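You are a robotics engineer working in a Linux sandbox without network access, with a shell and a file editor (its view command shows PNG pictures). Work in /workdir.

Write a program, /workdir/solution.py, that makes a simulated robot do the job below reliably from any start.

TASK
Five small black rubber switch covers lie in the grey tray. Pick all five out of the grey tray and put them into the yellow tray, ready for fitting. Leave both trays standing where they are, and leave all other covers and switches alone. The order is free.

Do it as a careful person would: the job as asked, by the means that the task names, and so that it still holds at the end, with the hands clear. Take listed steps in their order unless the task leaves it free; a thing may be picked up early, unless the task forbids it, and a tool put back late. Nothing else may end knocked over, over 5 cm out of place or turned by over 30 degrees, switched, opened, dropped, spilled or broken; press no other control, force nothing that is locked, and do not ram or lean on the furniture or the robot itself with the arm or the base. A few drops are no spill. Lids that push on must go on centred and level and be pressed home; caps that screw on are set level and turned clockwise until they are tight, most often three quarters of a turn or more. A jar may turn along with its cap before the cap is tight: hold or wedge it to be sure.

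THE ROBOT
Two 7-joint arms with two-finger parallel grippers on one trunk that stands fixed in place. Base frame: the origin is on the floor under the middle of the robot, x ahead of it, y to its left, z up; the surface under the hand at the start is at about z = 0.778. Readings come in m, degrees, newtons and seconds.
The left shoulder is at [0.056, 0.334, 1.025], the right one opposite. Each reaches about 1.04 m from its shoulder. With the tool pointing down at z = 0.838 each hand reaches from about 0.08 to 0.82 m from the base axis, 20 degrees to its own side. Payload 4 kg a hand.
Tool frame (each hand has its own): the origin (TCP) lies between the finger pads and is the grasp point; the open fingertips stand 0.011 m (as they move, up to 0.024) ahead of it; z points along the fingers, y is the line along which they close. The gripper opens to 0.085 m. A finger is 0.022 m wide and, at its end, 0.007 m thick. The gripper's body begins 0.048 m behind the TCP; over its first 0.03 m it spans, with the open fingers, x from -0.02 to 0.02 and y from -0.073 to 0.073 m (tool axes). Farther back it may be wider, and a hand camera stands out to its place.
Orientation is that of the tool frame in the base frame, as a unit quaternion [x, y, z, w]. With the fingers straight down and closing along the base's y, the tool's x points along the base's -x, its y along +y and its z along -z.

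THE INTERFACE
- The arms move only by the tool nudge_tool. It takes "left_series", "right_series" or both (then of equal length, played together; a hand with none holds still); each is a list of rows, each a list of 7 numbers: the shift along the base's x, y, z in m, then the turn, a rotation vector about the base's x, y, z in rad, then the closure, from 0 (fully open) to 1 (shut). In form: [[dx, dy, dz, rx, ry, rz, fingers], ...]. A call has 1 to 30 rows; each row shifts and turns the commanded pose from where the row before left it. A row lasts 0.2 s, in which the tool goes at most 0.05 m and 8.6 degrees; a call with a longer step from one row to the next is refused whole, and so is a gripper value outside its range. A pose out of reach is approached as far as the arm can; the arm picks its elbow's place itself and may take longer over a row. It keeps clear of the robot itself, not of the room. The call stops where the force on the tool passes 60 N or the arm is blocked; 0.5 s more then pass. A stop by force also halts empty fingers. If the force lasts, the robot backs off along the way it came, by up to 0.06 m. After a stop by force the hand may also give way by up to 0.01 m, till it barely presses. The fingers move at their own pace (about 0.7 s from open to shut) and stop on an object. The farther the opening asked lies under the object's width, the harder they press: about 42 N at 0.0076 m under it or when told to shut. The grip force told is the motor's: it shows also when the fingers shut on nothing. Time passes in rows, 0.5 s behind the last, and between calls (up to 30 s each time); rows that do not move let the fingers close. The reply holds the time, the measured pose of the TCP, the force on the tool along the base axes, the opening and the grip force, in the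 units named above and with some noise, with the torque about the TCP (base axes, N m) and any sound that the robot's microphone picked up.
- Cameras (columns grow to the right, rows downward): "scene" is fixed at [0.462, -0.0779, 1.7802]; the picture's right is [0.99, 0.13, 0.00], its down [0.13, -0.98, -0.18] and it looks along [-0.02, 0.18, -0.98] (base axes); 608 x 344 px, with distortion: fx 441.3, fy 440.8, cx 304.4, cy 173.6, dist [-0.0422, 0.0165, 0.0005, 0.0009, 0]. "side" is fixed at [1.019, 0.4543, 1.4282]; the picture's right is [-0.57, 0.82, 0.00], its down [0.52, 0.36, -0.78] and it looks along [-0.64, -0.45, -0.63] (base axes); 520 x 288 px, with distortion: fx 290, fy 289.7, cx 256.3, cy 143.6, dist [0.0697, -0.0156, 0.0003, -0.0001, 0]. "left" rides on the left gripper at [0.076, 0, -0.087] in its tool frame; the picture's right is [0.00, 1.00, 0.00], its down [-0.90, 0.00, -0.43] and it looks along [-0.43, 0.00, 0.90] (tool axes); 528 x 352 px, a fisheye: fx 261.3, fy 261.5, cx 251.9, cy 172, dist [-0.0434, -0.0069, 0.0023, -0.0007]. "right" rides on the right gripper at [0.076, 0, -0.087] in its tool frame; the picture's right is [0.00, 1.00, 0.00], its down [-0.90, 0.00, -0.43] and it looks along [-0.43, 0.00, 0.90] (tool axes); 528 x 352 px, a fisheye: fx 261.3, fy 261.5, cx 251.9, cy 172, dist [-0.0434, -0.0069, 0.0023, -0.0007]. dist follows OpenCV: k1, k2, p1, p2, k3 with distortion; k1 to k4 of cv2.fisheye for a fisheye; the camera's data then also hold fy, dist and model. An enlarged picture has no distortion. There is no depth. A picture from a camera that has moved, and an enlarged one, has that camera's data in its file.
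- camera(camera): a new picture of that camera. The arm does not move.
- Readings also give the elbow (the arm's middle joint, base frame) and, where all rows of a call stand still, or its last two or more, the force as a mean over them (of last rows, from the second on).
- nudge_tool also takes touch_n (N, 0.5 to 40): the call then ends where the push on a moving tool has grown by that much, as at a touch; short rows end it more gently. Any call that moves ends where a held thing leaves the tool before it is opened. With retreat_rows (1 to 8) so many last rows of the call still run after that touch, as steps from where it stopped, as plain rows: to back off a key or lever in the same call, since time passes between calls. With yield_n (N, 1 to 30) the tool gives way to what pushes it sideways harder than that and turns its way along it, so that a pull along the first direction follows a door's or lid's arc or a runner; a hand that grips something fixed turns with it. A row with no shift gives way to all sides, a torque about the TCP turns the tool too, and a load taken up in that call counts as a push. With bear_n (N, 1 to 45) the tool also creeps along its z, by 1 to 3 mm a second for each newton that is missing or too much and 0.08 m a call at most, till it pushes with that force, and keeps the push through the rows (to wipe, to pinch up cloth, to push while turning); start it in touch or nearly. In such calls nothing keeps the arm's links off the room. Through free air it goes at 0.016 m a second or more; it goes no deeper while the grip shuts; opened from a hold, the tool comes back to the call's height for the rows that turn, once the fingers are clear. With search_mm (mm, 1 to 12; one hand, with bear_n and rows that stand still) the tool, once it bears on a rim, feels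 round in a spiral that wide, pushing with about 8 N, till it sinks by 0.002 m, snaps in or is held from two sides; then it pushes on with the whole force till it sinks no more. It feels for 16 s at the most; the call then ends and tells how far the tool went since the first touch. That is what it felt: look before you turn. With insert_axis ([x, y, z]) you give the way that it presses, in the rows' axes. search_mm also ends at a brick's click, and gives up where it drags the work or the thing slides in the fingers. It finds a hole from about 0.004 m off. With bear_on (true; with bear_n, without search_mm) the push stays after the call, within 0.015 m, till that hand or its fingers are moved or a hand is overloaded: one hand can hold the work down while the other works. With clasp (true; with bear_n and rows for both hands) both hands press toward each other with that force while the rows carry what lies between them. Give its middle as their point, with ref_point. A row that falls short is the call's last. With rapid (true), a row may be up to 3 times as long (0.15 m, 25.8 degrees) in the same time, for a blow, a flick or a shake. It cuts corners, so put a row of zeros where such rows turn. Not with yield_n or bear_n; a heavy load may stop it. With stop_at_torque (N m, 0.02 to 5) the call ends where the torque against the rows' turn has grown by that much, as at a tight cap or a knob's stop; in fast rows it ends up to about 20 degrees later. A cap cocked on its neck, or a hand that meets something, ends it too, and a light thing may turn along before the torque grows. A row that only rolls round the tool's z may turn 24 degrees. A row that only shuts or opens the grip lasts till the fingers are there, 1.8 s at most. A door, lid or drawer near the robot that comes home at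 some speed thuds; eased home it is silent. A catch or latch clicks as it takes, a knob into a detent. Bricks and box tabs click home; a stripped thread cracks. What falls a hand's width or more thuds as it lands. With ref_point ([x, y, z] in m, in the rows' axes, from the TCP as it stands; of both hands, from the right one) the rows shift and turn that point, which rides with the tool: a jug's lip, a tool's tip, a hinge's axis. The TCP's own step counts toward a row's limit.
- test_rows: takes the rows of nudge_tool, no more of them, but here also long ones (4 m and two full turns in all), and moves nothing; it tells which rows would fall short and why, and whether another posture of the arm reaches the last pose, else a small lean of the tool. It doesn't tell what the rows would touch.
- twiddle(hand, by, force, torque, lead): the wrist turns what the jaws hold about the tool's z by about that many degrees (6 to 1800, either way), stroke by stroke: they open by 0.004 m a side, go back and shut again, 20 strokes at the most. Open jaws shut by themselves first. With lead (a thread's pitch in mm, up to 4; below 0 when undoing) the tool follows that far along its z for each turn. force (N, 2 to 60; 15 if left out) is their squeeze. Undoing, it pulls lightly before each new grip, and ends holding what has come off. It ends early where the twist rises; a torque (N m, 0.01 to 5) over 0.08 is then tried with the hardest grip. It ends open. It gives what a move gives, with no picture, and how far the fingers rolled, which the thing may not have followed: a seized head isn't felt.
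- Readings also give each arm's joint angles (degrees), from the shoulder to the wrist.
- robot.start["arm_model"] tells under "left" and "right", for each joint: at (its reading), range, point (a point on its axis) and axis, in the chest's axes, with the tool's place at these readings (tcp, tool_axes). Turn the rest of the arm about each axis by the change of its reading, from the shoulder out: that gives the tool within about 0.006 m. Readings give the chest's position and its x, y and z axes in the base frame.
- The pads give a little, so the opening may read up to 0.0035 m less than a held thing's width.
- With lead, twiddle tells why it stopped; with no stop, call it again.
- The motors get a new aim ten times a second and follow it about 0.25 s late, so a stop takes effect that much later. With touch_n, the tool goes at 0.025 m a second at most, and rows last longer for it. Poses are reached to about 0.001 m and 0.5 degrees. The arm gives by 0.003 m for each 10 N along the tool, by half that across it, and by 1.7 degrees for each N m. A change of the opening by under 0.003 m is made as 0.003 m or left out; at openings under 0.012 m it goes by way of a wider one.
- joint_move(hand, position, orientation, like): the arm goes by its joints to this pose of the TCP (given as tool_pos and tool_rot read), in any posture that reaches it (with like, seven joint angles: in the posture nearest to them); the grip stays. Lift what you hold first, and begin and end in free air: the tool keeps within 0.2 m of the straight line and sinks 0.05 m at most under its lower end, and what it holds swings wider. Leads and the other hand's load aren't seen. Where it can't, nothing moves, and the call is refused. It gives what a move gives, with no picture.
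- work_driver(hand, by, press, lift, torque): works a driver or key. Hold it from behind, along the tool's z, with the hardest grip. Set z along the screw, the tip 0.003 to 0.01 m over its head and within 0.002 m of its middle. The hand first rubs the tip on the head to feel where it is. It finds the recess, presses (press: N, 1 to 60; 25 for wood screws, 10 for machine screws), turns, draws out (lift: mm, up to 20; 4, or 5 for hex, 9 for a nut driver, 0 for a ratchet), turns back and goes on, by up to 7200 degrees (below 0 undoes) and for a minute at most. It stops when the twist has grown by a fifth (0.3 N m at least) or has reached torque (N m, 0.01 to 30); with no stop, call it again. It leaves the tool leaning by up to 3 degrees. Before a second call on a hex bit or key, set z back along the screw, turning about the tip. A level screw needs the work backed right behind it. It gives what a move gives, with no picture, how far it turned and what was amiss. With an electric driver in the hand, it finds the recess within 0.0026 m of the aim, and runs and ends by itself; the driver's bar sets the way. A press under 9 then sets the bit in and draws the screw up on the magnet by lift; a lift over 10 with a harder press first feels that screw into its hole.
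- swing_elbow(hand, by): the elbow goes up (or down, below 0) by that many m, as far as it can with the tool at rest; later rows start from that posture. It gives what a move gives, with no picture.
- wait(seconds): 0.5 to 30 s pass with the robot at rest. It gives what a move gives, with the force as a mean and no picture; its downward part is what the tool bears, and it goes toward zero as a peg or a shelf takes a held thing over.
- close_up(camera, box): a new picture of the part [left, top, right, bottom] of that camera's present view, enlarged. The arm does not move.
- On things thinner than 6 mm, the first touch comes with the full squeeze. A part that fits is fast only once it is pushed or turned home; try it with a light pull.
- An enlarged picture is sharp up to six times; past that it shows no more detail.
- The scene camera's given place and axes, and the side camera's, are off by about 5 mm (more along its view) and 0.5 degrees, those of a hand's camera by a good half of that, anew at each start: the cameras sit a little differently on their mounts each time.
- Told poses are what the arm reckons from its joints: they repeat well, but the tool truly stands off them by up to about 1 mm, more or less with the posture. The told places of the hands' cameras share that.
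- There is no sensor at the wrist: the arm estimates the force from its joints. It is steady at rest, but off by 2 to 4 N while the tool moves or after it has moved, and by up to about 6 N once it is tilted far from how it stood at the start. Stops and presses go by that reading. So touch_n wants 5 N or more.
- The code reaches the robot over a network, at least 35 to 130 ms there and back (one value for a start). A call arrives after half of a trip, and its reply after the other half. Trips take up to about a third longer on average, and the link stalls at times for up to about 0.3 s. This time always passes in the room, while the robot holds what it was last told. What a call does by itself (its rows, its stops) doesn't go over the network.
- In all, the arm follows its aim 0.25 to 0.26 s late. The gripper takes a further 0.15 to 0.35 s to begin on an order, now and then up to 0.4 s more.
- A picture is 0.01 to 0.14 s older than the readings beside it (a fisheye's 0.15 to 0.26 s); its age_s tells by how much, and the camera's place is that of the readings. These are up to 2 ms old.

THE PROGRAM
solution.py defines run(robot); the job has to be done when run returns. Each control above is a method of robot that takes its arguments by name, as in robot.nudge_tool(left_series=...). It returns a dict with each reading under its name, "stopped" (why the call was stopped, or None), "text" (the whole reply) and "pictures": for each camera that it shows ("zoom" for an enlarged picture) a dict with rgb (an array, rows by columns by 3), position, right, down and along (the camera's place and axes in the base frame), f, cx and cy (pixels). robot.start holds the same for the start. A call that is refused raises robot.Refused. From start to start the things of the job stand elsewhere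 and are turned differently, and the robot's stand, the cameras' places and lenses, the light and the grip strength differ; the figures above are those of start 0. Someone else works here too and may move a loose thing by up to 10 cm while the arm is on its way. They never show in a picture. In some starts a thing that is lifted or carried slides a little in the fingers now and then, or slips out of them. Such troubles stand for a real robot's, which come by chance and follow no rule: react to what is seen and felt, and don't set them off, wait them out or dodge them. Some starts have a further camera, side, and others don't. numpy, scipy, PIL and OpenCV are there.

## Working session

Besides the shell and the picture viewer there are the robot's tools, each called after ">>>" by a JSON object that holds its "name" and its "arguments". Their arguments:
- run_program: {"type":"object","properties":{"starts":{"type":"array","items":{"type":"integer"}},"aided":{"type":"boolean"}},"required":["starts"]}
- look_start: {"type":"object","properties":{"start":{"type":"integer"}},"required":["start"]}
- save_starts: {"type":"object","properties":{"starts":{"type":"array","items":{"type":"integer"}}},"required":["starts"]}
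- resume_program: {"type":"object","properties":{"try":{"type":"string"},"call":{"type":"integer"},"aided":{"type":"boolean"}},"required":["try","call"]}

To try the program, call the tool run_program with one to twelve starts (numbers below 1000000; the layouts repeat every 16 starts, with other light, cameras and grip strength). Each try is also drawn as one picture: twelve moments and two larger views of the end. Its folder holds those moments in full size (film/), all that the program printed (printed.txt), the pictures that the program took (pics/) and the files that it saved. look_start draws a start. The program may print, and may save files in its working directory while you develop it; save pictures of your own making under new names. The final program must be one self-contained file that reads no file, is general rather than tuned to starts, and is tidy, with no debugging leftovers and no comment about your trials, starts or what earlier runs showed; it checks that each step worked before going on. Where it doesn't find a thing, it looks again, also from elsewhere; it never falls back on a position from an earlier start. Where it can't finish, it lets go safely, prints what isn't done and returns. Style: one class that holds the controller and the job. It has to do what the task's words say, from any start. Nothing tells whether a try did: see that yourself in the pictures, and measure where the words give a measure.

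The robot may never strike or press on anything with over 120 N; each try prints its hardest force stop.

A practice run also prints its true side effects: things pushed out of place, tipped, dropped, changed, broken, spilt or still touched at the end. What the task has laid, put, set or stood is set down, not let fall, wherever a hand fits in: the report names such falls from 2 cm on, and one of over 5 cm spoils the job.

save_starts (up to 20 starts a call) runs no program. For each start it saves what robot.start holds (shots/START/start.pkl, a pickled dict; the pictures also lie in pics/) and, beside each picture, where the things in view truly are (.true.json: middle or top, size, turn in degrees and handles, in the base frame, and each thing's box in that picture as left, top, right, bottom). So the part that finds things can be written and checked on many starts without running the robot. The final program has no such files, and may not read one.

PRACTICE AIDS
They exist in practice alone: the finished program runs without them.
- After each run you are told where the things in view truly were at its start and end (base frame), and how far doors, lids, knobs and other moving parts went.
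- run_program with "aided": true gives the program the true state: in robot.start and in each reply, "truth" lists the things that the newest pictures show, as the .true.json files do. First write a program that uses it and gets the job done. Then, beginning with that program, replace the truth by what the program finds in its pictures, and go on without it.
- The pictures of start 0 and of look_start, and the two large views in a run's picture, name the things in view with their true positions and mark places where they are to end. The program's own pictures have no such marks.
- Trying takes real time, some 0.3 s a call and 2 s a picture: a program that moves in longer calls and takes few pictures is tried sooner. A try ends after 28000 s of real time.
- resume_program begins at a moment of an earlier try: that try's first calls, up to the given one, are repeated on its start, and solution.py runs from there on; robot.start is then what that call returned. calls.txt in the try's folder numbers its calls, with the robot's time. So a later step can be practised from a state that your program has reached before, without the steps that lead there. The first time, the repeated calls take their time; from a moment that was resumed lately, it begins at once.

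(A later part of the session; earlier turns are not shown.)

>>> {"name": "run_program", "arguments": {"starts": [0], "aided": true}}

```text
start 0: the program crashed; ended at 4 s after 2 calls; force stops 0; side effects: none; picture: runs/002_start0/film.png
truly, at the start (base frame, m): new rubber cover middle [0.726, 0.103, 0.79], turned -133.0 degrees; yellow rework tray middle [0.396, -0.003, 0.8], turned 50.0 degrees; new rubber cover middle [0.741, 0.156, 0.79], turned -135.0 degrees; new rubber cover middle [0.682, 0.091, 0.79], turned -133.0 degrees; new rubber cover middle [0.778, 0.119, 0.79], turned -135.0 degrees; new rubber cover middle [0.72, 0.049, 0.79], turned -135.0 degrees; grey counting tray middle [0.735, 0.113, 0.8], turned -135.0 degrees
truly, at the end (base frame, m): new rubber cover middle [0.726, 0.103, 0.79], turned -133.0 degrees; yellow rework tray middle [0.396, -0.003, 0.8], turned 50.0 degrees; new rubber cover middle [0.741, 0.156, 0.79], turned -135.0 degrees; new rubber cover middle [0.682, 0.091, 0.79], turned -133.0 degrees; new rubber cover middle [0.778, 0.119, 0.79], turned -135.0 degrees; new rubber cover middle [0.72, 0.049, 0.79], turned -135.0 degrees; cover's boot middle [0.692, 0.101, 0.8], slid to 0.0 (shut 0.0, open 0.004); cover's boot middle [0.736, 0.113, 0.8], slid to 0.0 (shut 0.0, open 0.004); cover's boot middle [0.751, 0.166, 0.8], slid to 0.0 (shut 0.0, open 0.004); grey counting tray middle [0.735, 0.113, 0.8], turned -135.0 degrees; cover's boot middle [0.788, 0.129, 0.8], slid to 0.0 (shut 0.0, open 0.004); rubber cover middle [0.895, 0.097, 0.791], turned -135.0 degrees; covered door switch middle [0.907, 0.085, 0.791], turned -135.0 degrees; green OK tray middle [0.718, -0.102, 0.802], turned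 -135.0 degrees; rubber cover middle [0.921, 0.06, 0.791], turned -135.0 degrees; covered door switch middle [0.933, 0.048, 0.791], turned -135.0 degrees
truly, parts that move: count reset button slides from 0 (shut) to 4 (open) mm: -0 at the start, -0 to -0 on the way, -0 at the end; tester's air valve turns from 0 (shut) to 90 (open) degrees: 90 at the start, 90 to 90 on the way, 90 at the end; start button slides from 0 (shut) to 4 (open) mm: -0 at the start, -0 to -0 on the way, -0 at the end; tester's power switch turns from 0 (shut) to 90 (open) degrees: 90 at the start, 90 to 90 on the way, 90 at the end; cover's boot slides from 0 (shut) to 4 (open) mm: 0 at the start, 0 to 0 on the way, 0 at the end
0.05, 0.022, 0.015], 'yaw': -133.0, 'tilt': 0, 'foot_top_z': [0.782, 0.797]}, {'name': 'yellow rework tray', 'centre': [0.396, -0.003, 0.8], 'size': [0.17, 0.12, 0.045], 'yaw': 50.0, 'tilt': 0, 'foot_top_z': [0.778, 0.823]}, {'name': 'new rubber cover', 'centre': [0.741, 0.156, 0.79], 'size': [0.05, 0.022, 0.015], 'yaw': -135.0, 'tilt': 0, 'foot_top_z': [0.782, 0.797]}, {'name': 'new rubber cover', 'centre': [0.682, 0.091, 0.79], 'size': [0.05, 0.022, 0.015], 'yaw': -133.0, 'tilt': 0, 'foot_top_z': [0.782, 0.797]}, {'name': 'new rubber cover', 'centre': [0.778, 0.119, 0.79], 'size': [0.05, 0.022, 0.015], 'yaw': -135.0, 'tilt': 0, 'foot_top_z': [0.782, 0.797]}, {'name': 'new rubber cover', 'centre': [0.72, 0.049, 0.79], 'size': [0.05, 0.022, 0.015], 'yaw': -135.0, 'tilt': 0, 'foot_top_z': [0.782, 0.797]}, {'name': 'grey counting tray', 'centre': [0.735, 0.113, 0.8], 'size': [0.17, 0.12, 0.045], 'yaw': -135.0, 'tilt': 0, 'foot_top_z': [0.778, 0.823]}]
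time: 3.6
left_tool_pos: [0.6708, 0.1531, 1.0081]
left_tool_rot: [0.3, 0.954, 0.001, 0.001]
left_contact_force: [1.1, 0.4, 0.0]
left_torque: [0.13, 0.08, 0.07]
left_gripper_width: 0.0852
left_grasp_force: 0.1
left_joint angles: [2.3, 71.0, -110.8, 35.0, 95.9, 117.3, 175.6]
left_elbow: [0.456, 0.3279, 1.167]
left hand out of reach, approached as far as the arm can: row 8 (row 8: joint 6, 7 at its end (1 is at the shoulder); short by 0.039 m and 5.0 degrees)
right_tool_pos: [0.3646, -0.0905, 1.1357]
right_tool_rot: [0.0, 1.0, 0.0, -0.001]
right_contact_force: [0.3, 0.1, 0.4]
right_torque: [-0.05, 0.08, -0.03]
right_gripper_width: 0.0852
right_grasp_force: 0.1
right_joint angles: [37.7, 10.1, -0.3, 78.8, 0.0, 91.2, 142.0]
right_elbow: [0.122, -0.2889, 1.4389]
left joints allow a turn about the tool's z of: [0.0, -350.0]
chest position: [-0.0002, -0.0001, 1.0247]
chest axes: [[1.0, 0.0, 0.0], [0.0, 1.0, 0.0], [0.0, 0.0, 1.0]] []
taken dict_keys(['stopped', 'text', 'taken', 'truth', 'pictures'])
Traceback (most recent call last):
  File "solution.py", line 24, in run
    cur = go('left', [c[0], c[1], 0.92], 45, 0, cur)
  File "solution.py", line 12, in go
    p0 = np.array(cur[hand+'_tool_pos']); R0 = Rot.from_quat(cur[hand+'_tool_rot'])
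                  ~~~^^^^^^^^^^^^^^^^^^
KeyError: 'left_tool_pos'
```

```bash
cd /workdir; ls -R runs | head -50; cat runs/002_start0/calls.txt; python3 - <<'E'
import json,pickle,numpy as np,glob
other={}
for s in range(16):
    th={}
    for f in glob.glob(f'shots/{s}/pics/*.true.json'):
        for t in json.load(open(f))['things']:
            th[(t['name'],tuple(t.get('centre',t.get('top',[]))))]=t
    g=[t for t in th.values() if 'grey' in t['name']]
    y=[t for t in th.values() if 'yellow' in t['name']]
    print(s,'grey',[(t['centre'],t['yaw']) for t in g],'yel',[(t['centre'],t['yaw']) for t in y])
    if g:
      g=g[0]
      a=np.radians(g['yaw']);R=np.array([[np.cos(a),np.sin(a)],[-np.sin(a),np.cos(a)]])
      print('   ',[ (np.round(R@(np.array(t['centre'][:2])-g['centre'][:2]),3).tolist(),(t['yaw']-g['yaw']+180)%360-180) for t in th.values() if 'new rubber cover' == t['name']])
    for t in th.values():
        other[t['name']]=(s,t)
for k,v in other.items(): print(v)
E
```

```text
runs:
002_start0

runs/002_start0:
calls.txt
film
film.png
pics
printed.txt
solution.py

runs/002_start0/film:
00_0s.png
01_0s.png
02_0s.png
03_0s.png
04_0s.png
05_0s.png
06_4s.png
07_4s.png
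08_4s.png
09_4s.png
10_4s.png
11_4s.png

runs/002_start0/pics:
000_left.json
000_left.png
000_right.json
000_right.png
000_scene.json
000_scene.png
000_side.json
000_side.png
002_left.json
002_left.png
1 3.6 s nudge_tool
2 3.7 s camera
0 grey [([0.735, 0.113, 0.8], -135.0)] yel [([0.396, -0.003, 0.8], 50.0)]
    [([0.013, 0.001], 2.0), ([-0.035, -0.026], 0.0), ([0.053, -0.022], 2.0), ([-0.035, 0.026], 0.0), ([0.056, 0.035], 0.0)]
1 grey [([0.665, 0.043, 0.8], -135.0)] yel [([0.416, 0.007, 0.8], -116.0)]
    [([0.013, 0.001], 2.0), ([-0.033, -0.026], 0.0), ([0.054, -0.021], 2.0), ([-0.033, 0.026], 0.0), ([0.057, 0.035], 0.0)]
2 grey [([0.7, 0.078, 0.8], -135.0)] yel [([0.361, -0.088, 0.8], -168.0)]
    [([0.013, 0.001], 2.0), ([-0.035, -0.026], 0.0), ([0.054, -0.021], 2.0), ([-0.035, 0.026], 0.0), ([0.057, 0.035], 0.0)]
3 grey [([0.7, 0.078, 0.8], -135.0)] yel [([0.438, -0.089, 0.8], -36.0)]
    [([0.013, 0.001], 2.0), ([-0.035, -0.026], 0.0), ([0.054, -0.021], 2.0), ([-0.035, 0.026], 0.0), ([0.057, 0.035], 0.0)]
4 grey [([0.7, 0.078, 0.8], -135.0)] yel [([0.447, -0.124, 0.8], 47.0)]
    [([0.013, 0.001], 2.0), ([-0.034, -0.025], 0.0), ([0.054, -0.021], 2.0), ([-0.035, 0.026], 0.0), ([0.057, 0.035], 0.0)]
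5 grey [([0.7, 0.078, 0.8], -135.0)] yel [([0.38, -0.105, 0.8], -109.0)]
    [([0.013, 0.001], 2.0), ([-0.035, -0.026], 0.0), ([0.054, -0.021], 2.0), ([-0.035, 0.026], 0.0), ([0.057, 0.035], 0.0)]
6 grey [([0.665, 0.043, 0.8], -135.0)] yel [([0.443, -0.015, 0.8], 126.0)]
    [([0.013, 0.001], 2.0), ([-0.033, -0.026], 0.0), ([0.054, -0.021], 2.0), ([-0.033, 0.026], 0.0), ([0.057, 0.035], 0.0)]
7 grey [([0.7, 0.078, 0.8], -135.0)] yel [([0.448, 0.073, 0.8], 35.0)]
    [([0.013, 0.001], 2.0), ([-0.035, -0.026], 0.0), ([0.054, -0.021], 2.0), ([-0.035, 0.026], 0.0), ([0.057, 0.035], 0.0)]
8 grey [([0.735, 0.113, 0.8], -135.0)] yel [([0.537, 0.0, 0.8], -11.0)]
    [([0.013, 0.001], 2.0), ([-0.035, -0.026], 0.0), ([0.053, -0.022], 2.0), ([-0.035, 0.026], 0.0), ([0.057, 0.035], 0.0)]
9 grey [] yel [([0.386, 0.006, 0.8], -139.0)]
10 grey [([0.7, 0.078, 0.8], -135.0)] yel [([0.448, -0.133, 0.8], -151.0)]
    [([0.013, 0.001], 2.0), ([-0.035, -0.026], 0.0), ([0.054, -0.021], 2.0), ([-0.035, 0.026], 0.0), ([0.057, 0.035], 0.0)]
11 grey [] yel [([0.451, -0.089, 0.8], -65.0)]
12 grey [([0.7, 0.078, 0.8], -135.0)] yel [([0.426, -0.059, 0.8], -132.0)]
    [([0.013, 0.001], 2.0), ([-0.035, -0.026], 0.0), ([0.054, -0.021], 2.0), ([-0.035, 0.026], 0.0), ([0.057, 0.035], 0.0)]
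13 grey [([0.7, 0.078, 0.8], -135.0)] yel [([0.473, -0.012, 0.8], -63.0)]
    [([0.013, 0.001], 2.0), ([-0.035, -0.026], 0.0), ([0.054, -0.021], 2.0), ([-0.035, 0.026], 0.0), ([0.057, 0.035], 0.0)]
14 grey [([0.7, 0.078, 0.8], -135.0)] yel [([0.457, -0.023, 0.8], 144.0)]
    [([0.013, 0.001], 2.0), ([-0.034, -0.025], 0.0), ([0.054, -0.021], 2.0), ([-0.035, 0.026], 0.0), ([0.057, 0.035], 0.0)]
15 grey [([0.735, 0.113, 0.8], -135.0)] yel [([0.464, -0.143, 0.802], 149.0)]
    [([0.013, 0.001], 2.0), ([-0.035, -0.026], 0.0), ([0.053, -0.022], 2.0), ([-0.035, 0.026], 0.0), ([0.057, 0.035], 0.0)]
(15, {'name': 'new rubber cover', 'centre': [0.72, 0.048, 0.79], 'size': [0.05, 0.022, 0.015], 'yaw': -135.0, 'tilt': 0, 'foot_top_z': [0.782, 0.797]})
(15, {'name': 'yellow rework tray', 'centre': [0.464, -0.143, 0.802], 'size': [0.17, 0.12, 0.045], 'yaw': 149.0, 'tilt': 1, 'foot_top_z': [0.778, 0.825], 'box': [-3, 64, 61, 186]})
(15, {'name': 'grey counting tray', 'centre': [0.735, 0.113, 0.8], 'size': [0.17, 0.12, 0.045], 'yaw': -135.0, 'tilt': 0, 'foot_top_z': [0.778, 0.823], 'box': [114, 214, 214, 305]})
(15, {'name': 'parts scale tare button', 'centre': [0.632, -0.314, 0.799], 'handles': [[0.632, -0.314, 0.801]], 'moves': 'slides', 'axis': [0.0, 0.0, -1.0], 'now': -0.0, 'shut_open': [0.0, 0.002], 'box': [6, 199, 11, 207]})
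(15, {'name': 'green OK tray', 'centre': [0.718, -0.103, 0.802], 'size': [0.17, 0.12, 0.045], 'yaw': -135.0, 'tilt': 0, 'foot_top_z': [0.78, 0.825], 'box': [33, 199, 116, 283]})
(13, {'name': "tester's air valve", 'centre': [0.85, -0.221, 0.968], 'handles': [[0.846, -0.217, 0.968]], 'moves': 'turns', 'axis': [0.71, -0.71, 0.0], 'pivot': [0.859, -0.23, 0.968], 'now': 90.0, 'shut_open': [0.0, 90.0]})
(13, {'name': 'parts scale', 'centre': [0.697, -0.371, 0.789], 'size': [0.17, 0.22, 0.018], 'yaw': -135.0, 'tilt': 0, 'foot_top_z': [0.78, 0.798], 'box': [15, 190, 70, 268]})
(6, {'name': 'count reset button', 'centre': [0.87, -0.212, 0.968], 'handles': [[0.867, -0.209, 0.968]], 'moves': 'slides', 'axis': [0.71, -0.71, 0.0], 'now': -0.0, 'shut_open': [0.0, 0.004]})
(4, {'name': 'start button', 'centre': [0.955, -0.128, 0.968], 'handles': [[0.952, -0.124, 0.968]], 'moves': 'slides', 'axis': [0.71, -0.71, 0.0], 'now': -0.0, 'shut_open': [0.0, 0.004], 'box': [87, 346, 98, 357]})
(15, {'name': "cover's boot", 'centre': [0.751, 0.165, 0.8], 'handles': [[0.751, 0.165, 0.802]], 'moves': 'slides', 'axis': [0.0, 0.0, -1.0], 'now': 0.0, 'shut_open': [0.0, 0.004]})
```

View /workdir/runs/002_start0/film.png

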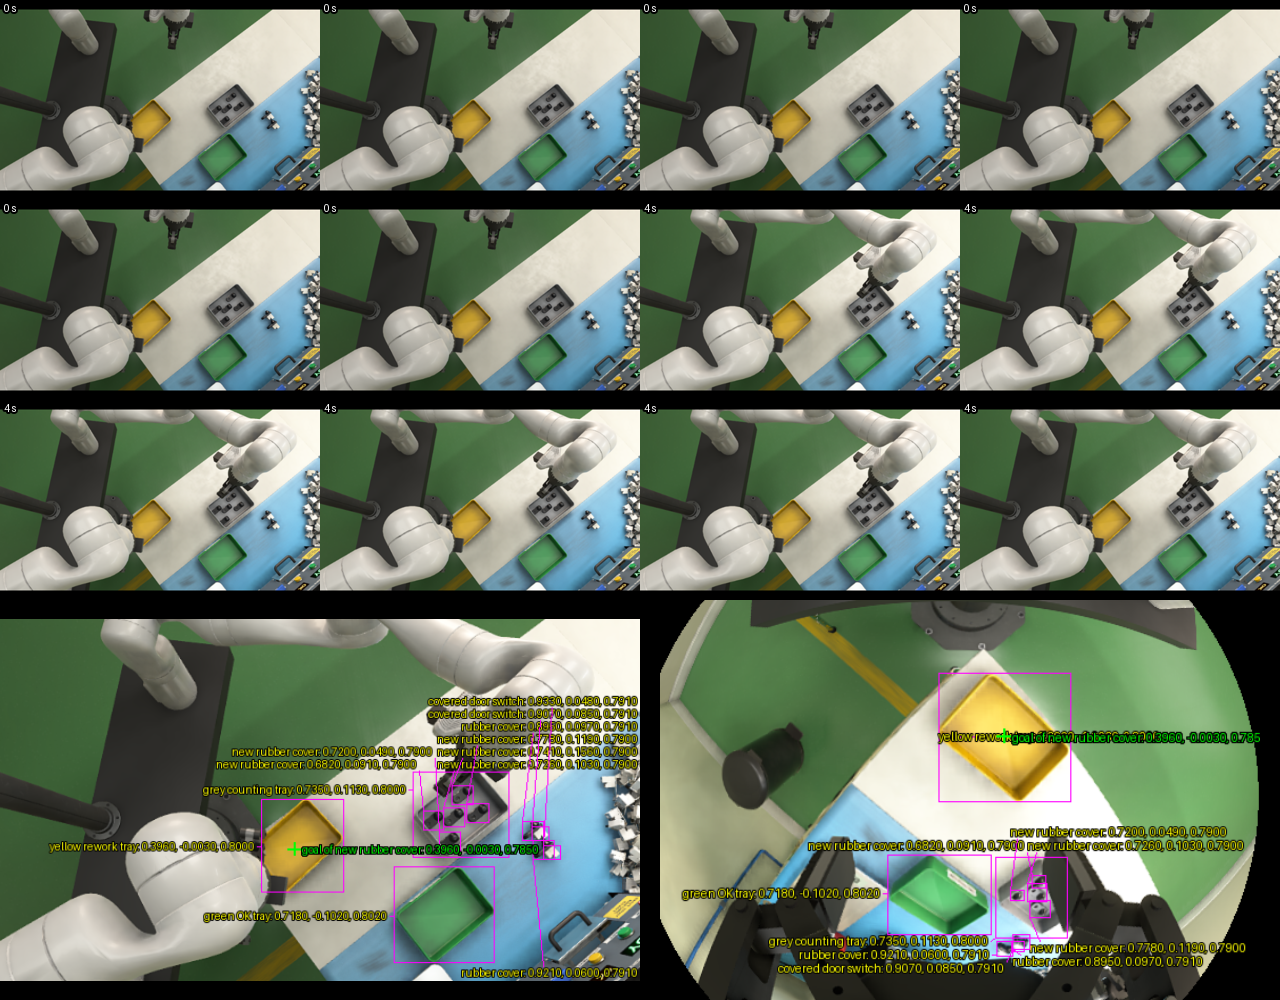

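```bash
cd /workdir; cat > dev/kin.py <<'E'
import numpy as np, pickle
from scipy.spatial.transform import Rotation as Rot
from scipy.optimize import least_squares
class Arm:
    def __init__(s, m, chest):
        s.at=np.array(m['at']); s.rng=np.array(m['range']); s.pt=np.array(m['point'])+chest
        s.ax=np.array(m['axis']); s.ax/=np.linalg.norm(s.ax,axis=1)[:,None]
        s.tcp=np.array(m['tcp'])+chest; s.R=Rot.from_matrix(np.array(m['tool_axes']).T).as_matrix()
    def fk(s,q):
        R=np.eye(3); t=np.zeros(3); pts=[]
        for i in range(7):
            pts.append(R@s.pt[i]+t)
            Ri=Rot.from_rotvec(s.ax[i]*np.radians(q[i]-s.at[i])).as_matrix()
            t=R@(s.pt[i]-Ri@s.pt[i])+t; R=R@Ri
        return R@s.tcp+t, R@s.R, np.array(pts)
    def ik(s,p,R,q0,w=1e-4):
        def f(q):
            a,b,_=s.fk(q)
            return np.r_[a-p,0.3*Rot.from_matrix(b@R.T).as_rotvec(),w*np.radians(q-q0)]
        r=least_squares(f,np.clip(q0,s.rng[:,0]+1,s.rng[:,1]-1),bounds=(s.rng[:,0],s.rng[:,1]))
        return r.x,np.linalg.norm(r.fun[:6])
def down(yaw): return (Rot.from_euler('z',yaw,degrees=True)*Rot.from_quat([0,1,0,0])).as_matrix()
if __name__=='__main__':
    np.set_printoptions(precision=3,suppress=True)
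    for st in range(16):
        d=pickle.load(open(f'shots/{st}/start.pkl','rb'))
        print(st,d['left_joint angles'],d['left_elbow'],d['right_joint angles'],d['chest position'])
    d=pickle.load(open('shots/0/start.pkl','rb'))
    A=Arm(d['arm_model']['left'],np.array(d['chest position']))
    p,R,pts=A.fk([2.3, 71.0, -110.8, 35.0, 95.9, 117.3, 175.6]); print(p,Rot.from_matrix(R).as_quat(),pts)
    for p in [(0.7,0.078,0.9),(0.7,0.078,0.8),(0.72,0.049,0.8),(0.778,0.119,0.8),(0.743,0.084,0.8),(0.743,0.084,0.86),(0.45,-0.13,0.8),(0.36,-0.09,0.8),(0.45,0.07,0.8)]:
        q,e=A.ik(np.array(p),down(45),np.array([20,50,0,50,0,80,100.]))
        print(p,q,e,A.fk(q)[2][3])
        q,e=A.ik(np.array(p),down(45),np.array([20,50,-170,50,170,80,100.]))
        print(p,q,e,A.fk(q)[2][3])
E
python3 dev/kin.py
```

```text
0 [-44.0, 45.0, -95.6, 91.4, 44.8, 93.0, 129.1] [0.2618, 0.5431, 1.3271] [37.7, 10.1, -0.3, 78.8, 0.0, 91.2, 142.0] [-0.0002, -0.0001, 1.0247]
1 [-36.1, 41.7, -88.2, 85.0, 41.7, 92.6, 130.8] [0.2751, 0.5022, 1.343] [29.4, 8.1, -8.0, 79.9, 1.1, 92.0, 142.7] [0.0001, -0.0001, 1.0248]
2 [3.7, 13.2, -25.7, 78.9, 5.7, 89.1, 151.1] [0.154, 0.3299, 1.4349] [1.0, 15.0, -30.2, 84.5, 7.5, 82.5, 148.7] [0.0, 0.0001, 1.0248]
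3 [-6.5, 16.7, -43.0, 76.3, 11.5, 91.2, 144.8] [0.175, 0.3501, 1.429] [-18.3, 29.9, -56.2, 77.6, 24.6, 85.2, 143.7] [-0.0001, 0.0, 1.0249]
4 [-13.5, 19.1, -32.6, 83.8, 10.3, 80.2, 160.6] [0.1891, 0.3669, 1.4241] [-2.9, 30.6, -39.7, 74.7, 19.2, 81.3, 144.3] [0.0, -0.0, 1.0248]
5 [-38.3, 31.7, -79.9, 79.4, 31.3, 93.8, 142.4] [0.2229, 0.4719, 1.3861] [35.6, 8.4, -1.1, 80.0, 0.1, 91.6, 143.3] [0.0, 0.0, 1.0247]
6 [5.4, 10.1, -18.6, 84.5, 3.2, 85.9, 156.1] [0.1321, 0.329, 1.4389] [3.1, 21.7, -37.4, 81.6, 13.1, 81.1, 139.4] [-0.0, 0.0001, 1.0248]
7 [-2.2, 11.1, -28.2, 85.7, 5.1, 84.6, 154.0] [0.138, 0.3391, 1.438] [-4.9, 15.2, -39.0, 74.7, 9.5, 93.2, 147.5] [0.0, -0.0, 1.0248]
8 [32.9, 26.4, 59.8, 81.0, -22.7, 85.3, -154.0] [0.226, 0.2329, 1.3989] [18.8, 21.4, -20.1, 66.4, 7.2, 93.5, 142.9] [0.0001, 0.0002, 1.0247]
9 [-47.4, 30.7, -85.8, 81.3, 30.7, 95.4, 145.3] [0.1932, 0.4921, 1.3901] [-0.5, 21.2, -41.3, 81.2, 13.9, 82.7, 139.4] [0.0002, -0.0001, 1.0248]
10 [-10.2, 12.4, -38.3, 87.7, 7.7, 82.5, 151.5] [0.144, 0.3521, 1.4369] [-23.2, 16.5, -59.7, 80.0, 14.2, 91.4, 144.9] [0.0, 0.0001, 1.0249]
11 [7.0, 10.1, -17.0, 81.1, 2.9, 89.3, 156.2] [0.1318, 0.327, 1.439] [7.8, 19.3, -30.6, 72.9, 9.7, 90.3, 143.0] [0.0, -0.0001, 1.0247]
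12 [-41.0, 32.5, -81.2, 83.6, 32.1, 90.7, 141.8] [0.22, 0.483, 1.3829] [-0.1, 15.4, -31.4, 86.4, 8.1, 80.6, 148.1] [-0.0, 0.0001, 1.0247]
13 [-40.5, 26.4, -88.3, 87.2, 26.3, 91.6, 133.3] [0.1899, 0.4571, 1.4041] [-1.5, 18.1, -36.6, 86.5, 10.9, 79.0, 144.1] [-0.0001, 0.0, 1.0248]
14 [-8.4, 12.0, -36.1, 86.5, 7.1, 83.8, 152.2] [0.1421, 0.3489, 1.4368] [-1.8, 13.4, -32.6, 76.9, 7.4, 91.6, 150.1] [0.0002, -0.0001, 1.0248]
15 [-41.9, 35.3, -82.1, 89.1, 35.0, 86.1, 138.7] [0.2298, 0.497, 1.372] [3.1, 17.0, -31.9, 78.3, 8.9, 87.1, 145.6] [0.0001, -0.0, 1.0248]
[0.67  0.153 1.008] [0.3   0.954 0.001 0.001] [[0.06  0.33  0.896]
 [0.06  0.335 1.025]
 [0.259 0.334 1.093]
 [0.456 0.328 1.167]
 [0.597 0.213 1.269]
 [0.67  0.153 1.317]
 [0.67  0.153 1.15 ]]
(0.7, 0.078, 0.9) [ 21.036  62.692  -1.465  28.88    1.304  88.436 113.256] 9.080016159537808e-08 [0.411 0.201 1.218]
(0.7, 0.078, 0.9) [  16.034   85.272 -144.086   28.207  139.     117.     100.841] 2.3276844568690614e-07 [0.467 0.23  1.063]
(0.7, 0.078, 0.8) [ 20.744  66.343  -2.13   39.278   2.026  74.404 112.856] 3.0219462807548966e-08 [0.422 0.198 1.194]
(0.7, 0.078, 0.8) [  16.922   98.586 -156.749   38.888  154.022  117.     101.933] 1.2103971327887506e-07 [0.463 0.226 0.964]
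(0.72, 0.049, 0.8) [ 22.823  74.085  -0.696  21.537   0.675  84.38  111.921] 1.5594837152105818e-07 [0.435 0.178 1.14 ]
(0.72, 0.049, 0.8) [  23.051   92.459 -168.034   21.563  167.379  108.61   107.339] 1.2536520286833989e-08 [0.454 0.182 1.008]
(0.778, 0.119, 0.8) [  18.573   83.385  136.634    2.    -136.429   96.361  117.811] 0.012404958366887845 [0.462 0.212 1.069]
(0.778, 0.119, 0.8) [  18.185   84.388 -174.957    2.     174.999   95.888  116.643] 0.012464839124438945 [0.463 0.216 1.066]
(0.743, 0.084, 0.8) [ 19.687  78.092   0.052  12.285  -0.048  89.623 115.325] 3.626739717673035e-07 [0.449 0.196 1.112]
(0.743, 0.084, 0.8) [  20.665   88.781 -169.036   12.556  168.725  103.529  111.899] 6.929099472807852e-08 [0.46  0.198 1.035]
(0.743, 0.084, 0.86) [  22.027   78.531  133.663    2.    -133.342  102.373  114.453] 0.0034213617184179735 [0.449 0.19  1.104]
(0.743, 0.084, 0.86) [  21.641   79.601 -175.       2.     174.985  101.907  113.183] 0.00348114536187017 [0.451 0.194 1.101]
(0.45, -0.13, 0.8) [48.354 53.3   -2.466 68.862  2.334 57.885 83.928] 5.425066873907688e-08 [0.288 0.081 1.276]
(0.45, -0.13, 0.8) [  28.186   99.341 -124.396   67.683  113.966  117.      47.871] 1.0937296152558341e-07 [0.434 0.147 0.962]
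(0.36, -0.09, 0.8) [52.622 43.844 -2.723 90.401  2.628 45.818 78.576] 8.775141216696289e-08 [0.241 0.102 1.328]
(0.36, -0.09, 0.8) [  24.076   99.449 -117.573   89.109  101.085  117.      26.816] 1.1320528000941355e-07 [0.446 0.174 0.961]
(0.45, 0.07, 0.8) [ 30.598  39.525  -4.397 100.514   4.339  40.125  97.682] 9.129678681722761e-08 [0.293 0.198 1.35 ]
(0.45, 0.07, 0.8) [  -0.204   99.47  -116.05    99.247   95.981  117.      39.598] 1.0393738784970171e-07 [0.476 0.346 0.961]
```

```bash
cd /workdir; cat > solution.py <<'E'
import numpy as np, pickle
from scipy.spatial.transform import Rotation as Rot

def ori(yaw, lean=0):
    return Rot.from_euler('z', yaw, degrees=True)*Rot.from_euler('y', -lean, degrees=True)*Rot.from_quat([0,1,0,0])
def run(robot):
    st = robot.start
    g = [t for t in st['truth'] if 'grey' in t['name']][0]
    S = {'cur': st}
    def go(hand, pos, R1, grip):
        cur = S['cur']
        p0 = np.array(cur[hand+'_tool_pos']); R0 = Rot.from_quat(cur[hand+'_tool_rot'])
        d = np.array(pos)-p0; rv = (R1*R0.inv()).as_rotvec()
        n = int(max(np.linalg.norm(d)/0.04, np.degrees(np.linalg.norm(rv))/8, 3))+1
        rows = [list(d/n)+list(rv/n)+[grip]]*n
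        r = robot.nudge_tool(**{hand+'_series': rows})
        print(r['text'], list(r['pictures']))
        S['cur'] = r
    c = np.array(g['centre'])
    go('right', [0.25,-0.45,1.15], ori(-20), 0)
    r = robot.camera(camera='scene')
    print(r['text'], r['taken'], r['truth'])
    r = robot.close_up(camera='scene', box=[385, 135, 490, 232])
    print({k:v for k,v in r['pictures']['zoom'].items() if k!='rgb'}, r['pictures']['zoom']['rgb'].shape)
    r = robot.joint_move(hand='left', position=[0.68,0.06,0.93], orientation=list(ori(45,15).as_quat()), like=[21,62,0,30,0,88,113])
    print(r['text']); S['cur']=r
    robot.wait(seconds=0.5)
    robot.camera(camera='left')
    go('left', [c[0], c[1], 0.88], ori(45,15), 0)
    robot.camera(camera='left')
    r = robot.close_up(camera='left', box=[150, 100, 350, 280])
    print({k:v for k,v in r['pictures']['zoom'].items() if k!='rgb'}, r['pictures']['zoom']['rgb'].shape)
    go('left', [c[0], c[1], 0.85], ori(45,15), 0.62)
    robot.camera(camera='left')
    r = robot.close_up(camera='left', box=[150, 120, 350, 300])
    robot.camera(camera='side')
    go('left', [0.5, 0.0, 0.95], ori(0,0), 0.62)
    go('right', [0.3,-0.25,1.0], Rot.from_euler('z',50,degrees=True)*ori(0,60), 0.0)
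    robot.camera(camera='right')
    robot.camera(camera='side')
E
```

```text
(no output)
```

>>> {"name": "run_program", "arguments": {"starts": [0], "aided": true}}

```text
start 0: the program ran to its end; ended at 19 s after 17 calls; force stops 0; side effects: none; picture: runs/003_start0/film.png
truly, at the start (base frame, m): new rubber cover middle [0.726, 0.103, 0.79], turned -133.0 degrees; yellow rework tray middle [0.396, -0.003, 0.8], turned 50.0 degrees; new rubber cover middle [0.741, 0.156, 0.79], turned -135.0 degrees; new rubber cover middle [0.682, 0.091, 0.79], turned -133.0 degrees; new rubber cover middle [0.778, 0.119, 0.79], turned -135.0 degrees; new rubber cover middle [0.72, 0.049, 0.79], turned -135.0 degrees; grey counting tray middle [0.735, 0.113, 0.8], turned -135.0 degrees
truly, at the end (base frame, m): new rubber cover middle [0.726, 0.103, 0.79], turned -133.0 degrees; yellow rework tray middle [0.396, -0.003, 0.8], turned 50.0 degrees; new rubber cover middle [0.741, 0.156, 0.79], turned -135.0 degrees; new rubber cover middle [0.682, 0.091, 0.79], turned -133.0 degrees; new rubber cover middle [0.778, 0.119, 0.79], turned -135.0 degrees; new rubber cover middle [0.72, 0.049, 0.79], turned -135.0 degrees; cover's boot middle [0.692, 0.101, 0.8], slid to 0.0 (shut 0.0, open 0.004); cover's boot middle [0.729, 0.058, 0.8], slid to 0.0 (shut 0.0, open 0.004); green OK tray middle [0.718, -0.102, 0.802], turned -135.0 degrees; cover's boot middle [0.736, 0.113, 0.8], slid to 0.0 (shut 0.0, open 0.004); grey counting tray middle [0.735, 0.113, 0.8], turned -135.0 degrees; cover's boot middle [0.751, 0.166, 0.8], slid to 0.0 (shut 0.0, open 0.004); cover's boot middle [0.788, 0.129, 0.8], slid to 0.0 (shut 0.0, open 0.004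); parts scale tare button middle [0.632, -0.314, 0.799], slid to -0.0 (shut 0.0, open 0.002); tester's air valve middle [0.886, -0.186, 0.968], turned to 90.0 degrees (shut 0.0, open 90.0); parts scale middle [0.732, -0.336, 0.789], turned -135.0 degrees
truly, parts that move: cover's boot slides from 0 (shut) to 4 (open) mm: 0 at the start, 0 to 0 on the way, 0 at the end; tester's air valve turns from 0 (shut) to 90 (open) degrees: 90 at the start, 90 to 90 on the way, 90 at the end; parts scale tare button slides from 0 (shut) to 2 (open) mm: -0 at the start, -0 to -0 on the way, -0 at the end
6]
left_tool_rot: [-0.379, 0.916, 0.05, 0.121]
left_contact_force: [1.0, 1.0, -0.2]
left_torque: [0.02, -0.12, 0.0]
left_gripper_width: 0.0324
left_grasp_force: 0.1
left_joint angles: [24.0, 61.7, 0.6, 42.0, 14.2, 71.3, 107.4]
left_elbow: [0.401, 0.184, 1.224]
right_tool_pos: [0.2506, -0.4498, 1.1498]
right_tool_rot: [0.174, 0.985, -0.002, -0.001]
right_contact_force: [-0.3, 1.5, 0.0]
right_torque: [-0.1, -0.04, -0.22]
right_gripper_width: 0.0852
right_grasp_force: 0.2
right_joint angles: [25.9, -18.8, 37.5, 98.9, 11.6, 96.3, 171.4]
right_elbow: [-0.0561, -0.3941, 1.4241]
left joints allow a turn about the tool's z of: [70.0, -300.0]
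chest position: [-0.0002, -0.0001, 1.0247]
chest axes: [[1.0, 0.0, 0.0], [0.0, 1.0, 0.0], [0.0, 0.0, 1.0]] []
time: 14.8
left_tool_pos: [0.4997, -0.0003, 0.9503]
left_tool_rot: [0.003, 1.0, 0.001, 0.002]
left_contact_force: [1.2, 1.5, -0.7]
left_torque: [-0.19, 0.0, 0.01]
left_gripper_width: 0.0324
left_grasp_force: 0.1
left_joint angles: [27.7, 38.2, -17.3, 71.6, 11.4, 71.7, 135.2]
left_elbow: [0.2922, 0.215, 1.3569]
right_tool_pos: [0.2506, -0.4498, 1.1498]
right_tool_rot: [0.174, 0.985, -0.002, -0.001]
right_contact_force: [-0.4, 1.7, -0.1]
right_torque: [-0.18, 0.0, -0.17]
right_gripper_width: 0.0852
right_grasp_force: 0.1
right_joint angles: [25.9, -18.8, 37.5, 98.8, 11.6, 96.3, 171.4]
right_elbow: [-0.0561, -0.3941, 1.4241]
left joints allow a turn about the tool's z of: [70.0, -350.0]
chest position: [-0.0002, -0.0001, 1.0247]
chest axes: [[1.0, 0.0, 0.0], [0.0, 1.0, 0.0], [0.0, 0.0, 1.0]] []
time: 18.4
left_tool_pos: [0.5001, -0.0, 0.95]
left_tool_rot: [0.001, 1.0, 0.001, 0.0]
left_contact_force: [1.1, 0.8, -0.2]
left_torque: [-0.16, 0.08, 0.09]
left_gripper_width: 0.0324
left_grasp_force: 0.0
left_joint angles: [27.6, 38.3, -17.3, 71.5, 11.3, 71.9, 135.2]
left_elbow: [0.2918, 0.2151, 1.356]
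right_tool_pos: [0.2886, -0.2919, 1.0307]
right_tool_rot: [-0.266, 0.871, 0.176, 0.373]
right_contact_force: [-1.4, 0.6, -0.1]
right_torque: [0.05, 0.01, -0.13]
right_gripper_width: 0.0852
right_grasp_force: 0.1
right_joint angles: [86.3, -75.4, 20.7, 144.8, 46.7, 66.5, 138.8]
right_elbow: [0.04, -0.7361, 1.133]
right hand out of reach, approached as far as the arm can: row 10 (row 10: joint 4 at its end (1 is at the shoulder); short by 0.01 m and 3.0 degrees)
right joints allow a turn about the tool's z of: [360.0, -50.0]
chest position: [-0.0002, -0.0001, 1.0247]
chest axes: [[1.0, 0.0, 0.0], [0.0, 1.0, 0.0], [0.0, 0.0, 1.0]] []
```

```bash
cd /workdir; ls runs/003_start0/pics; cat runs/003_start0/printed.txt | cut -c1-600 | head -100
```

```text
000_left.json
000_left.png
000_right.json
000_right.png
000_scene.json
000_scene.png
000_side.json
000_side.png
002_scene.json
002_scene.png
003_zoom.json
003_zoom.png
007_left.json
007_left.png
009_left.json
009_left.png
010_zoom.json
010_zoom.png
012_left.json
012_left.png
013_zoom.json
013_zoom.png
014_side.json
014_side.png
018_right.json
018_right.png
019_side.json
019_side.png
time: 3.3
left_tool_pos: [0.4558, 0.2954, 1.038]
left_tool_rot: [0.0, 1.0, -0.001, 0.0]
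left_contact_force: [0.0, -0.1, -0.6]
left_torque: [0.11, -0.1, -0.02]
left_gripper_width: 0.0852
left_grasp_force: 0.2
left_joint angles: [-44.0, 45.0, -95.6, 91.4, 44.8, 93.0, 129.1]
left_elbow: [0.2618, 0.5431, 1.3271]
right_tool_pos: [0.2502, -0.4498, 1.1498]
right_tool_rot: [0.174, 0.985, -0.002, -0.001]
right_contact_force: [0.4, 1.0, 0.8]
right_torque: [-0.13, 0.09, -0.18]
right_gripper_width: 0.0852
right_grasp_force: 0.1
right_joint angles: [25.8, -18.9, 37.5, 98.9, 11.6, 96.3, 171.4]
right_elbow: [-0.0561, -0.3941, 1.4241]
right joints allow a turn about the tool's z of: [360.0, -50.0]
chest position: [-0.0002, -0.0001, 1.0247]
chest axes: [[1.0, 0.0, 0.0], [0.0, 1.0, 0.0], [0.0, 0.0, 1.0]] []
taken  [{'name': 'new rubber cover', 'centre': [0.726, 0.103, 0.79], 'size': [0.05, 0.022, 0.015], 'yaw': -133.0, 'tilt': 0, 'foot_top_z': [0.782, 0.797]}, {'name': 'yellow rework tray', 'centre': [0.396, -0.003, 0.8], 'size': [0.17, 0.12, 0.045], 'yaw': 50.0, 'tilt': 0, 'foot_top_z': [0.778, 0.823]}, {'name': 'new rubber cover', 'centre': [0.741, 0.156, 0.79], 'size': [0.05, 0.022, 0.015], 'yaw': -135.0, 'tilt': 0, 'foot_top_z': [0.782, 0.797]}, {'name': 'new rubber cover', 'centre': [0.682, 0.091, 0.79], 'size': [0.05, 0.022, 0.015], 'yaw': -133.0, 'tilt': 0, 'foot_top_z': [0.782, 0.797]}, {
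{'position': array([ 0.462 , -0.0779,  1.7802]), 'right': array([0.9917, 0.1286, 0.    ]), 'down': array([ 0.1265, -0.9753, -0.1811]), 'along': array([-0.0233,  0.1796, -0.9835]), 'f': 1559.3, 'cx': -168.6, 'cy': 137.6, 'age_s': 0.028} (346, 608, 3)
time: 8.5
left_tool_pos: [0.68, 0.0605, 0.9301]
left_tool_rot: [-0.378, 0.916, 0.049, 0.122]
left_contact_force: [1.6, 1.3, -1.4]
left_torque: [-0.35, 0.09, -0.02]
left_gripper_width: 0.0852
left_grasp_force: 0.1
left_joint angles: [30.4, 53.6, 1.1, 44.6, 14.0, 77.9, 102.8]
left_elbow: [0.3549, 0.163, 1.2739]
right_tool_pos: [0.2505, -0.4498, 1.1498]
right_tool_rot: [0.174, 0.985, -0.002, -0.001]
right_contact_force: [-0.4, 1.7, 0.2]
right_torque: [-0.14, -0.02, -0.23]
right_gripper_width: 0.0852
right_grasp_force: 0.0
right_joint angles: [25.8, -18.8, 37.5, 98.9, 11.6, 96.3, 171.4]
right_elbow: [-0.0561, -0.3941, 1.4241]
chest position: [-0.0003, -0.0001, 1.0247]
chest axes: [[1.0, 0.0, 0.0001], [0.0, 1.0, 0.0], [-0.0001, 0.0, 1.0]]
time: 11.1
left_tool_pos: [0.735, 0.1126, 0.8797]
left_tool_rot: [-0.383, 0.915, 0.05, 0.12]
left_contact_force: [0.3, 1.8, -1.4]
left_torque: [-0.38, 0.01, 0.06]
left_gripper_width: 0.0852
left_grasp_force: 0.1
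left_joint angles: [24.0, 60.7, 0.7, 38.8, 13.8, 75.6, 108.1]
left_elbow: [0.3968, 0.186, 1.2308]
right_tool_pos: [0.2507, -0.4498, 1.1499]
right_tool_rot: [0.174, 0.985, -0.002, -0.001]
right_contact_force: [-0.3, 1.6, 0.1]
right_torque: [-0.1, -0.04, -0.24]
right_gripper_width: 0.0852
right_grasp_force: 0.0
right_joint angles: [25.9, -18.8, 37.5, 98.9, 11.6, 96.3, 171.4]
right_elbow: [-0.0561, -0.3941, 1.4241]
left joints allow a turn about the tool's z of: [70.0, -300.0]
chest position: [-0.0002, -0.0001, 1.0247]
chest axes: [[1.0, 0.0, 0.0], [0.0, 1.0, 0.0], [0.0, 0.0, 1.0]] []
{'position': array([0.6676, 0.0437, 0.9431]), 'right': array([-0.712 ,  0.7022,  0.0014]), 'down': array([0.5349, 0.541 , 0.6491]), 'along': array([ 0.4551,  0.4628, -0.7607]), 'f': 603.7, 'cx': 269.5, 'cy': 212.3, 'age_s': 0.211} (528, 528, 3)
time: 12.6
left_tool_pos: [0.7347, 0.1126, 0.8506]
left_tool_rot: [-0.379, 0.916, 0.05, 0.121]
left_contact_force: [1.0, 1.0, -0.2]
left_torque: [0.02, -0.12, 0.0]
left_gripper_width: 0.0324
left_grasp_force: 0.1
left_joint angles: [24.0, 61.7, 0.6, 42.0, 14.2, 71.3, 107.4]
left_elbow: [0.401, 0.184, 1.224]
right_tool_pos: [0.2506, -0.4498, 1.1498]
right_tool_rot: [0.174, 0.985, -0.002, -0.001]
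right_contact_force: [-0.3, 1.5, 0.0]
right_torque: [-0.1, -0.04, -0.22]
right_gripper_width: 0.0852
right_grasp_force: 0.2
right_joint angles: [25.9, -18.8, 37.5, 98.9, 11.6, 96.3, 171.4]
right_elbow: [-0.0561, -0.3941, 1.4241]
left joints allow a turn about the tool's z of: [70.0, -300.0]
chest position: [-0.0002, -0.0001, 1.0247]
chest axes: [[1.0, 0.0, 0.0], [0.0, 1.0, 0.0], [0.0, 0.0, 1.0]] []
time: 14.8
left_tool_pos: [0.4997, -0.0003, 0.9503]
left_tool_rot: [0.003, 1.0, 0.001, 0.002]
left_contact_force: [1.2, 1.5, -0.7]
left_torque: [-0.19, 0.0, 0.01]
left_gripper_width: 0.0324
left_grasp_force: 0.1
left_joint angles: [27.7, 38.2, -17.3, 71.6, 11.4, 71.7, 135.2]
left_elbow: [0.2922, 0.215, 1.3569]
right_tool_pos: [0.2506, -0.4498, 1.1498]
right_tool_rot: [0.174, 0.985, -0.002, -0.001]
right_contact_force: [-0.4, 1.7, -0.1]
right_torque: [-0.18, 0.0, -0.17]
right_gripper_width: 0.0852
right_grasp_force: 0.1
right_joint angles: [25.9, -18.8, 37.5, 98.8, 11.6, 96.3, 171.4]
right_elbow: [-0.0561, -0.3941, 1.4241]
left joints allow a turn about the tool's z of: [70.0, -350.0]
```

```bash
cd /workdir; cat > dev/tile.py <<'E'
import sys, cv2, numpy as np
out=sys.argv[1]; cols=int(sys.argv[2]); W=int(sys.argv[3]); fs=sys.argv[4:]
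ims=[]
for f in fs:
    im=cv2.imread(f); s=W/im.shape[1]; im=cv2.resize(im,None,fx=s,fy=s,interpolation=cv2.INTER_CUBIC if s>1 else cv2.INTER_AREA)
    cv2.putText(im,'/'.join([p for p in f.split('/') if p not in('runs','pics')])[-34:],(4,14),0,0.45,(0,0,255),1); ims.append(im[:,:W])
H=max(i.shape[0] for i in ims)
ims=[np.pad(i,((0,H-i.shape[0]),(0,W-i.shape[1]),(0,0))) for i in ims]
while len(ims)%cols: ims.append(ims[0]*0)
cv2.imwrite(out,np.vstack([np.hstack(ims[i:i+cols]) for i in range(0,len(ims),cols)]))
E
python3 dev/tile.py dev/t.png 2 700 $(ls runs/003_start0/pics/*.png | grep -v 000_ | head -6);python3 dev/tile.py dev/t2.png 2 700 $(ls runs/003_start0/pics/*.png | grep -v 000_ | tail -4)
```

```text
(no output)
```

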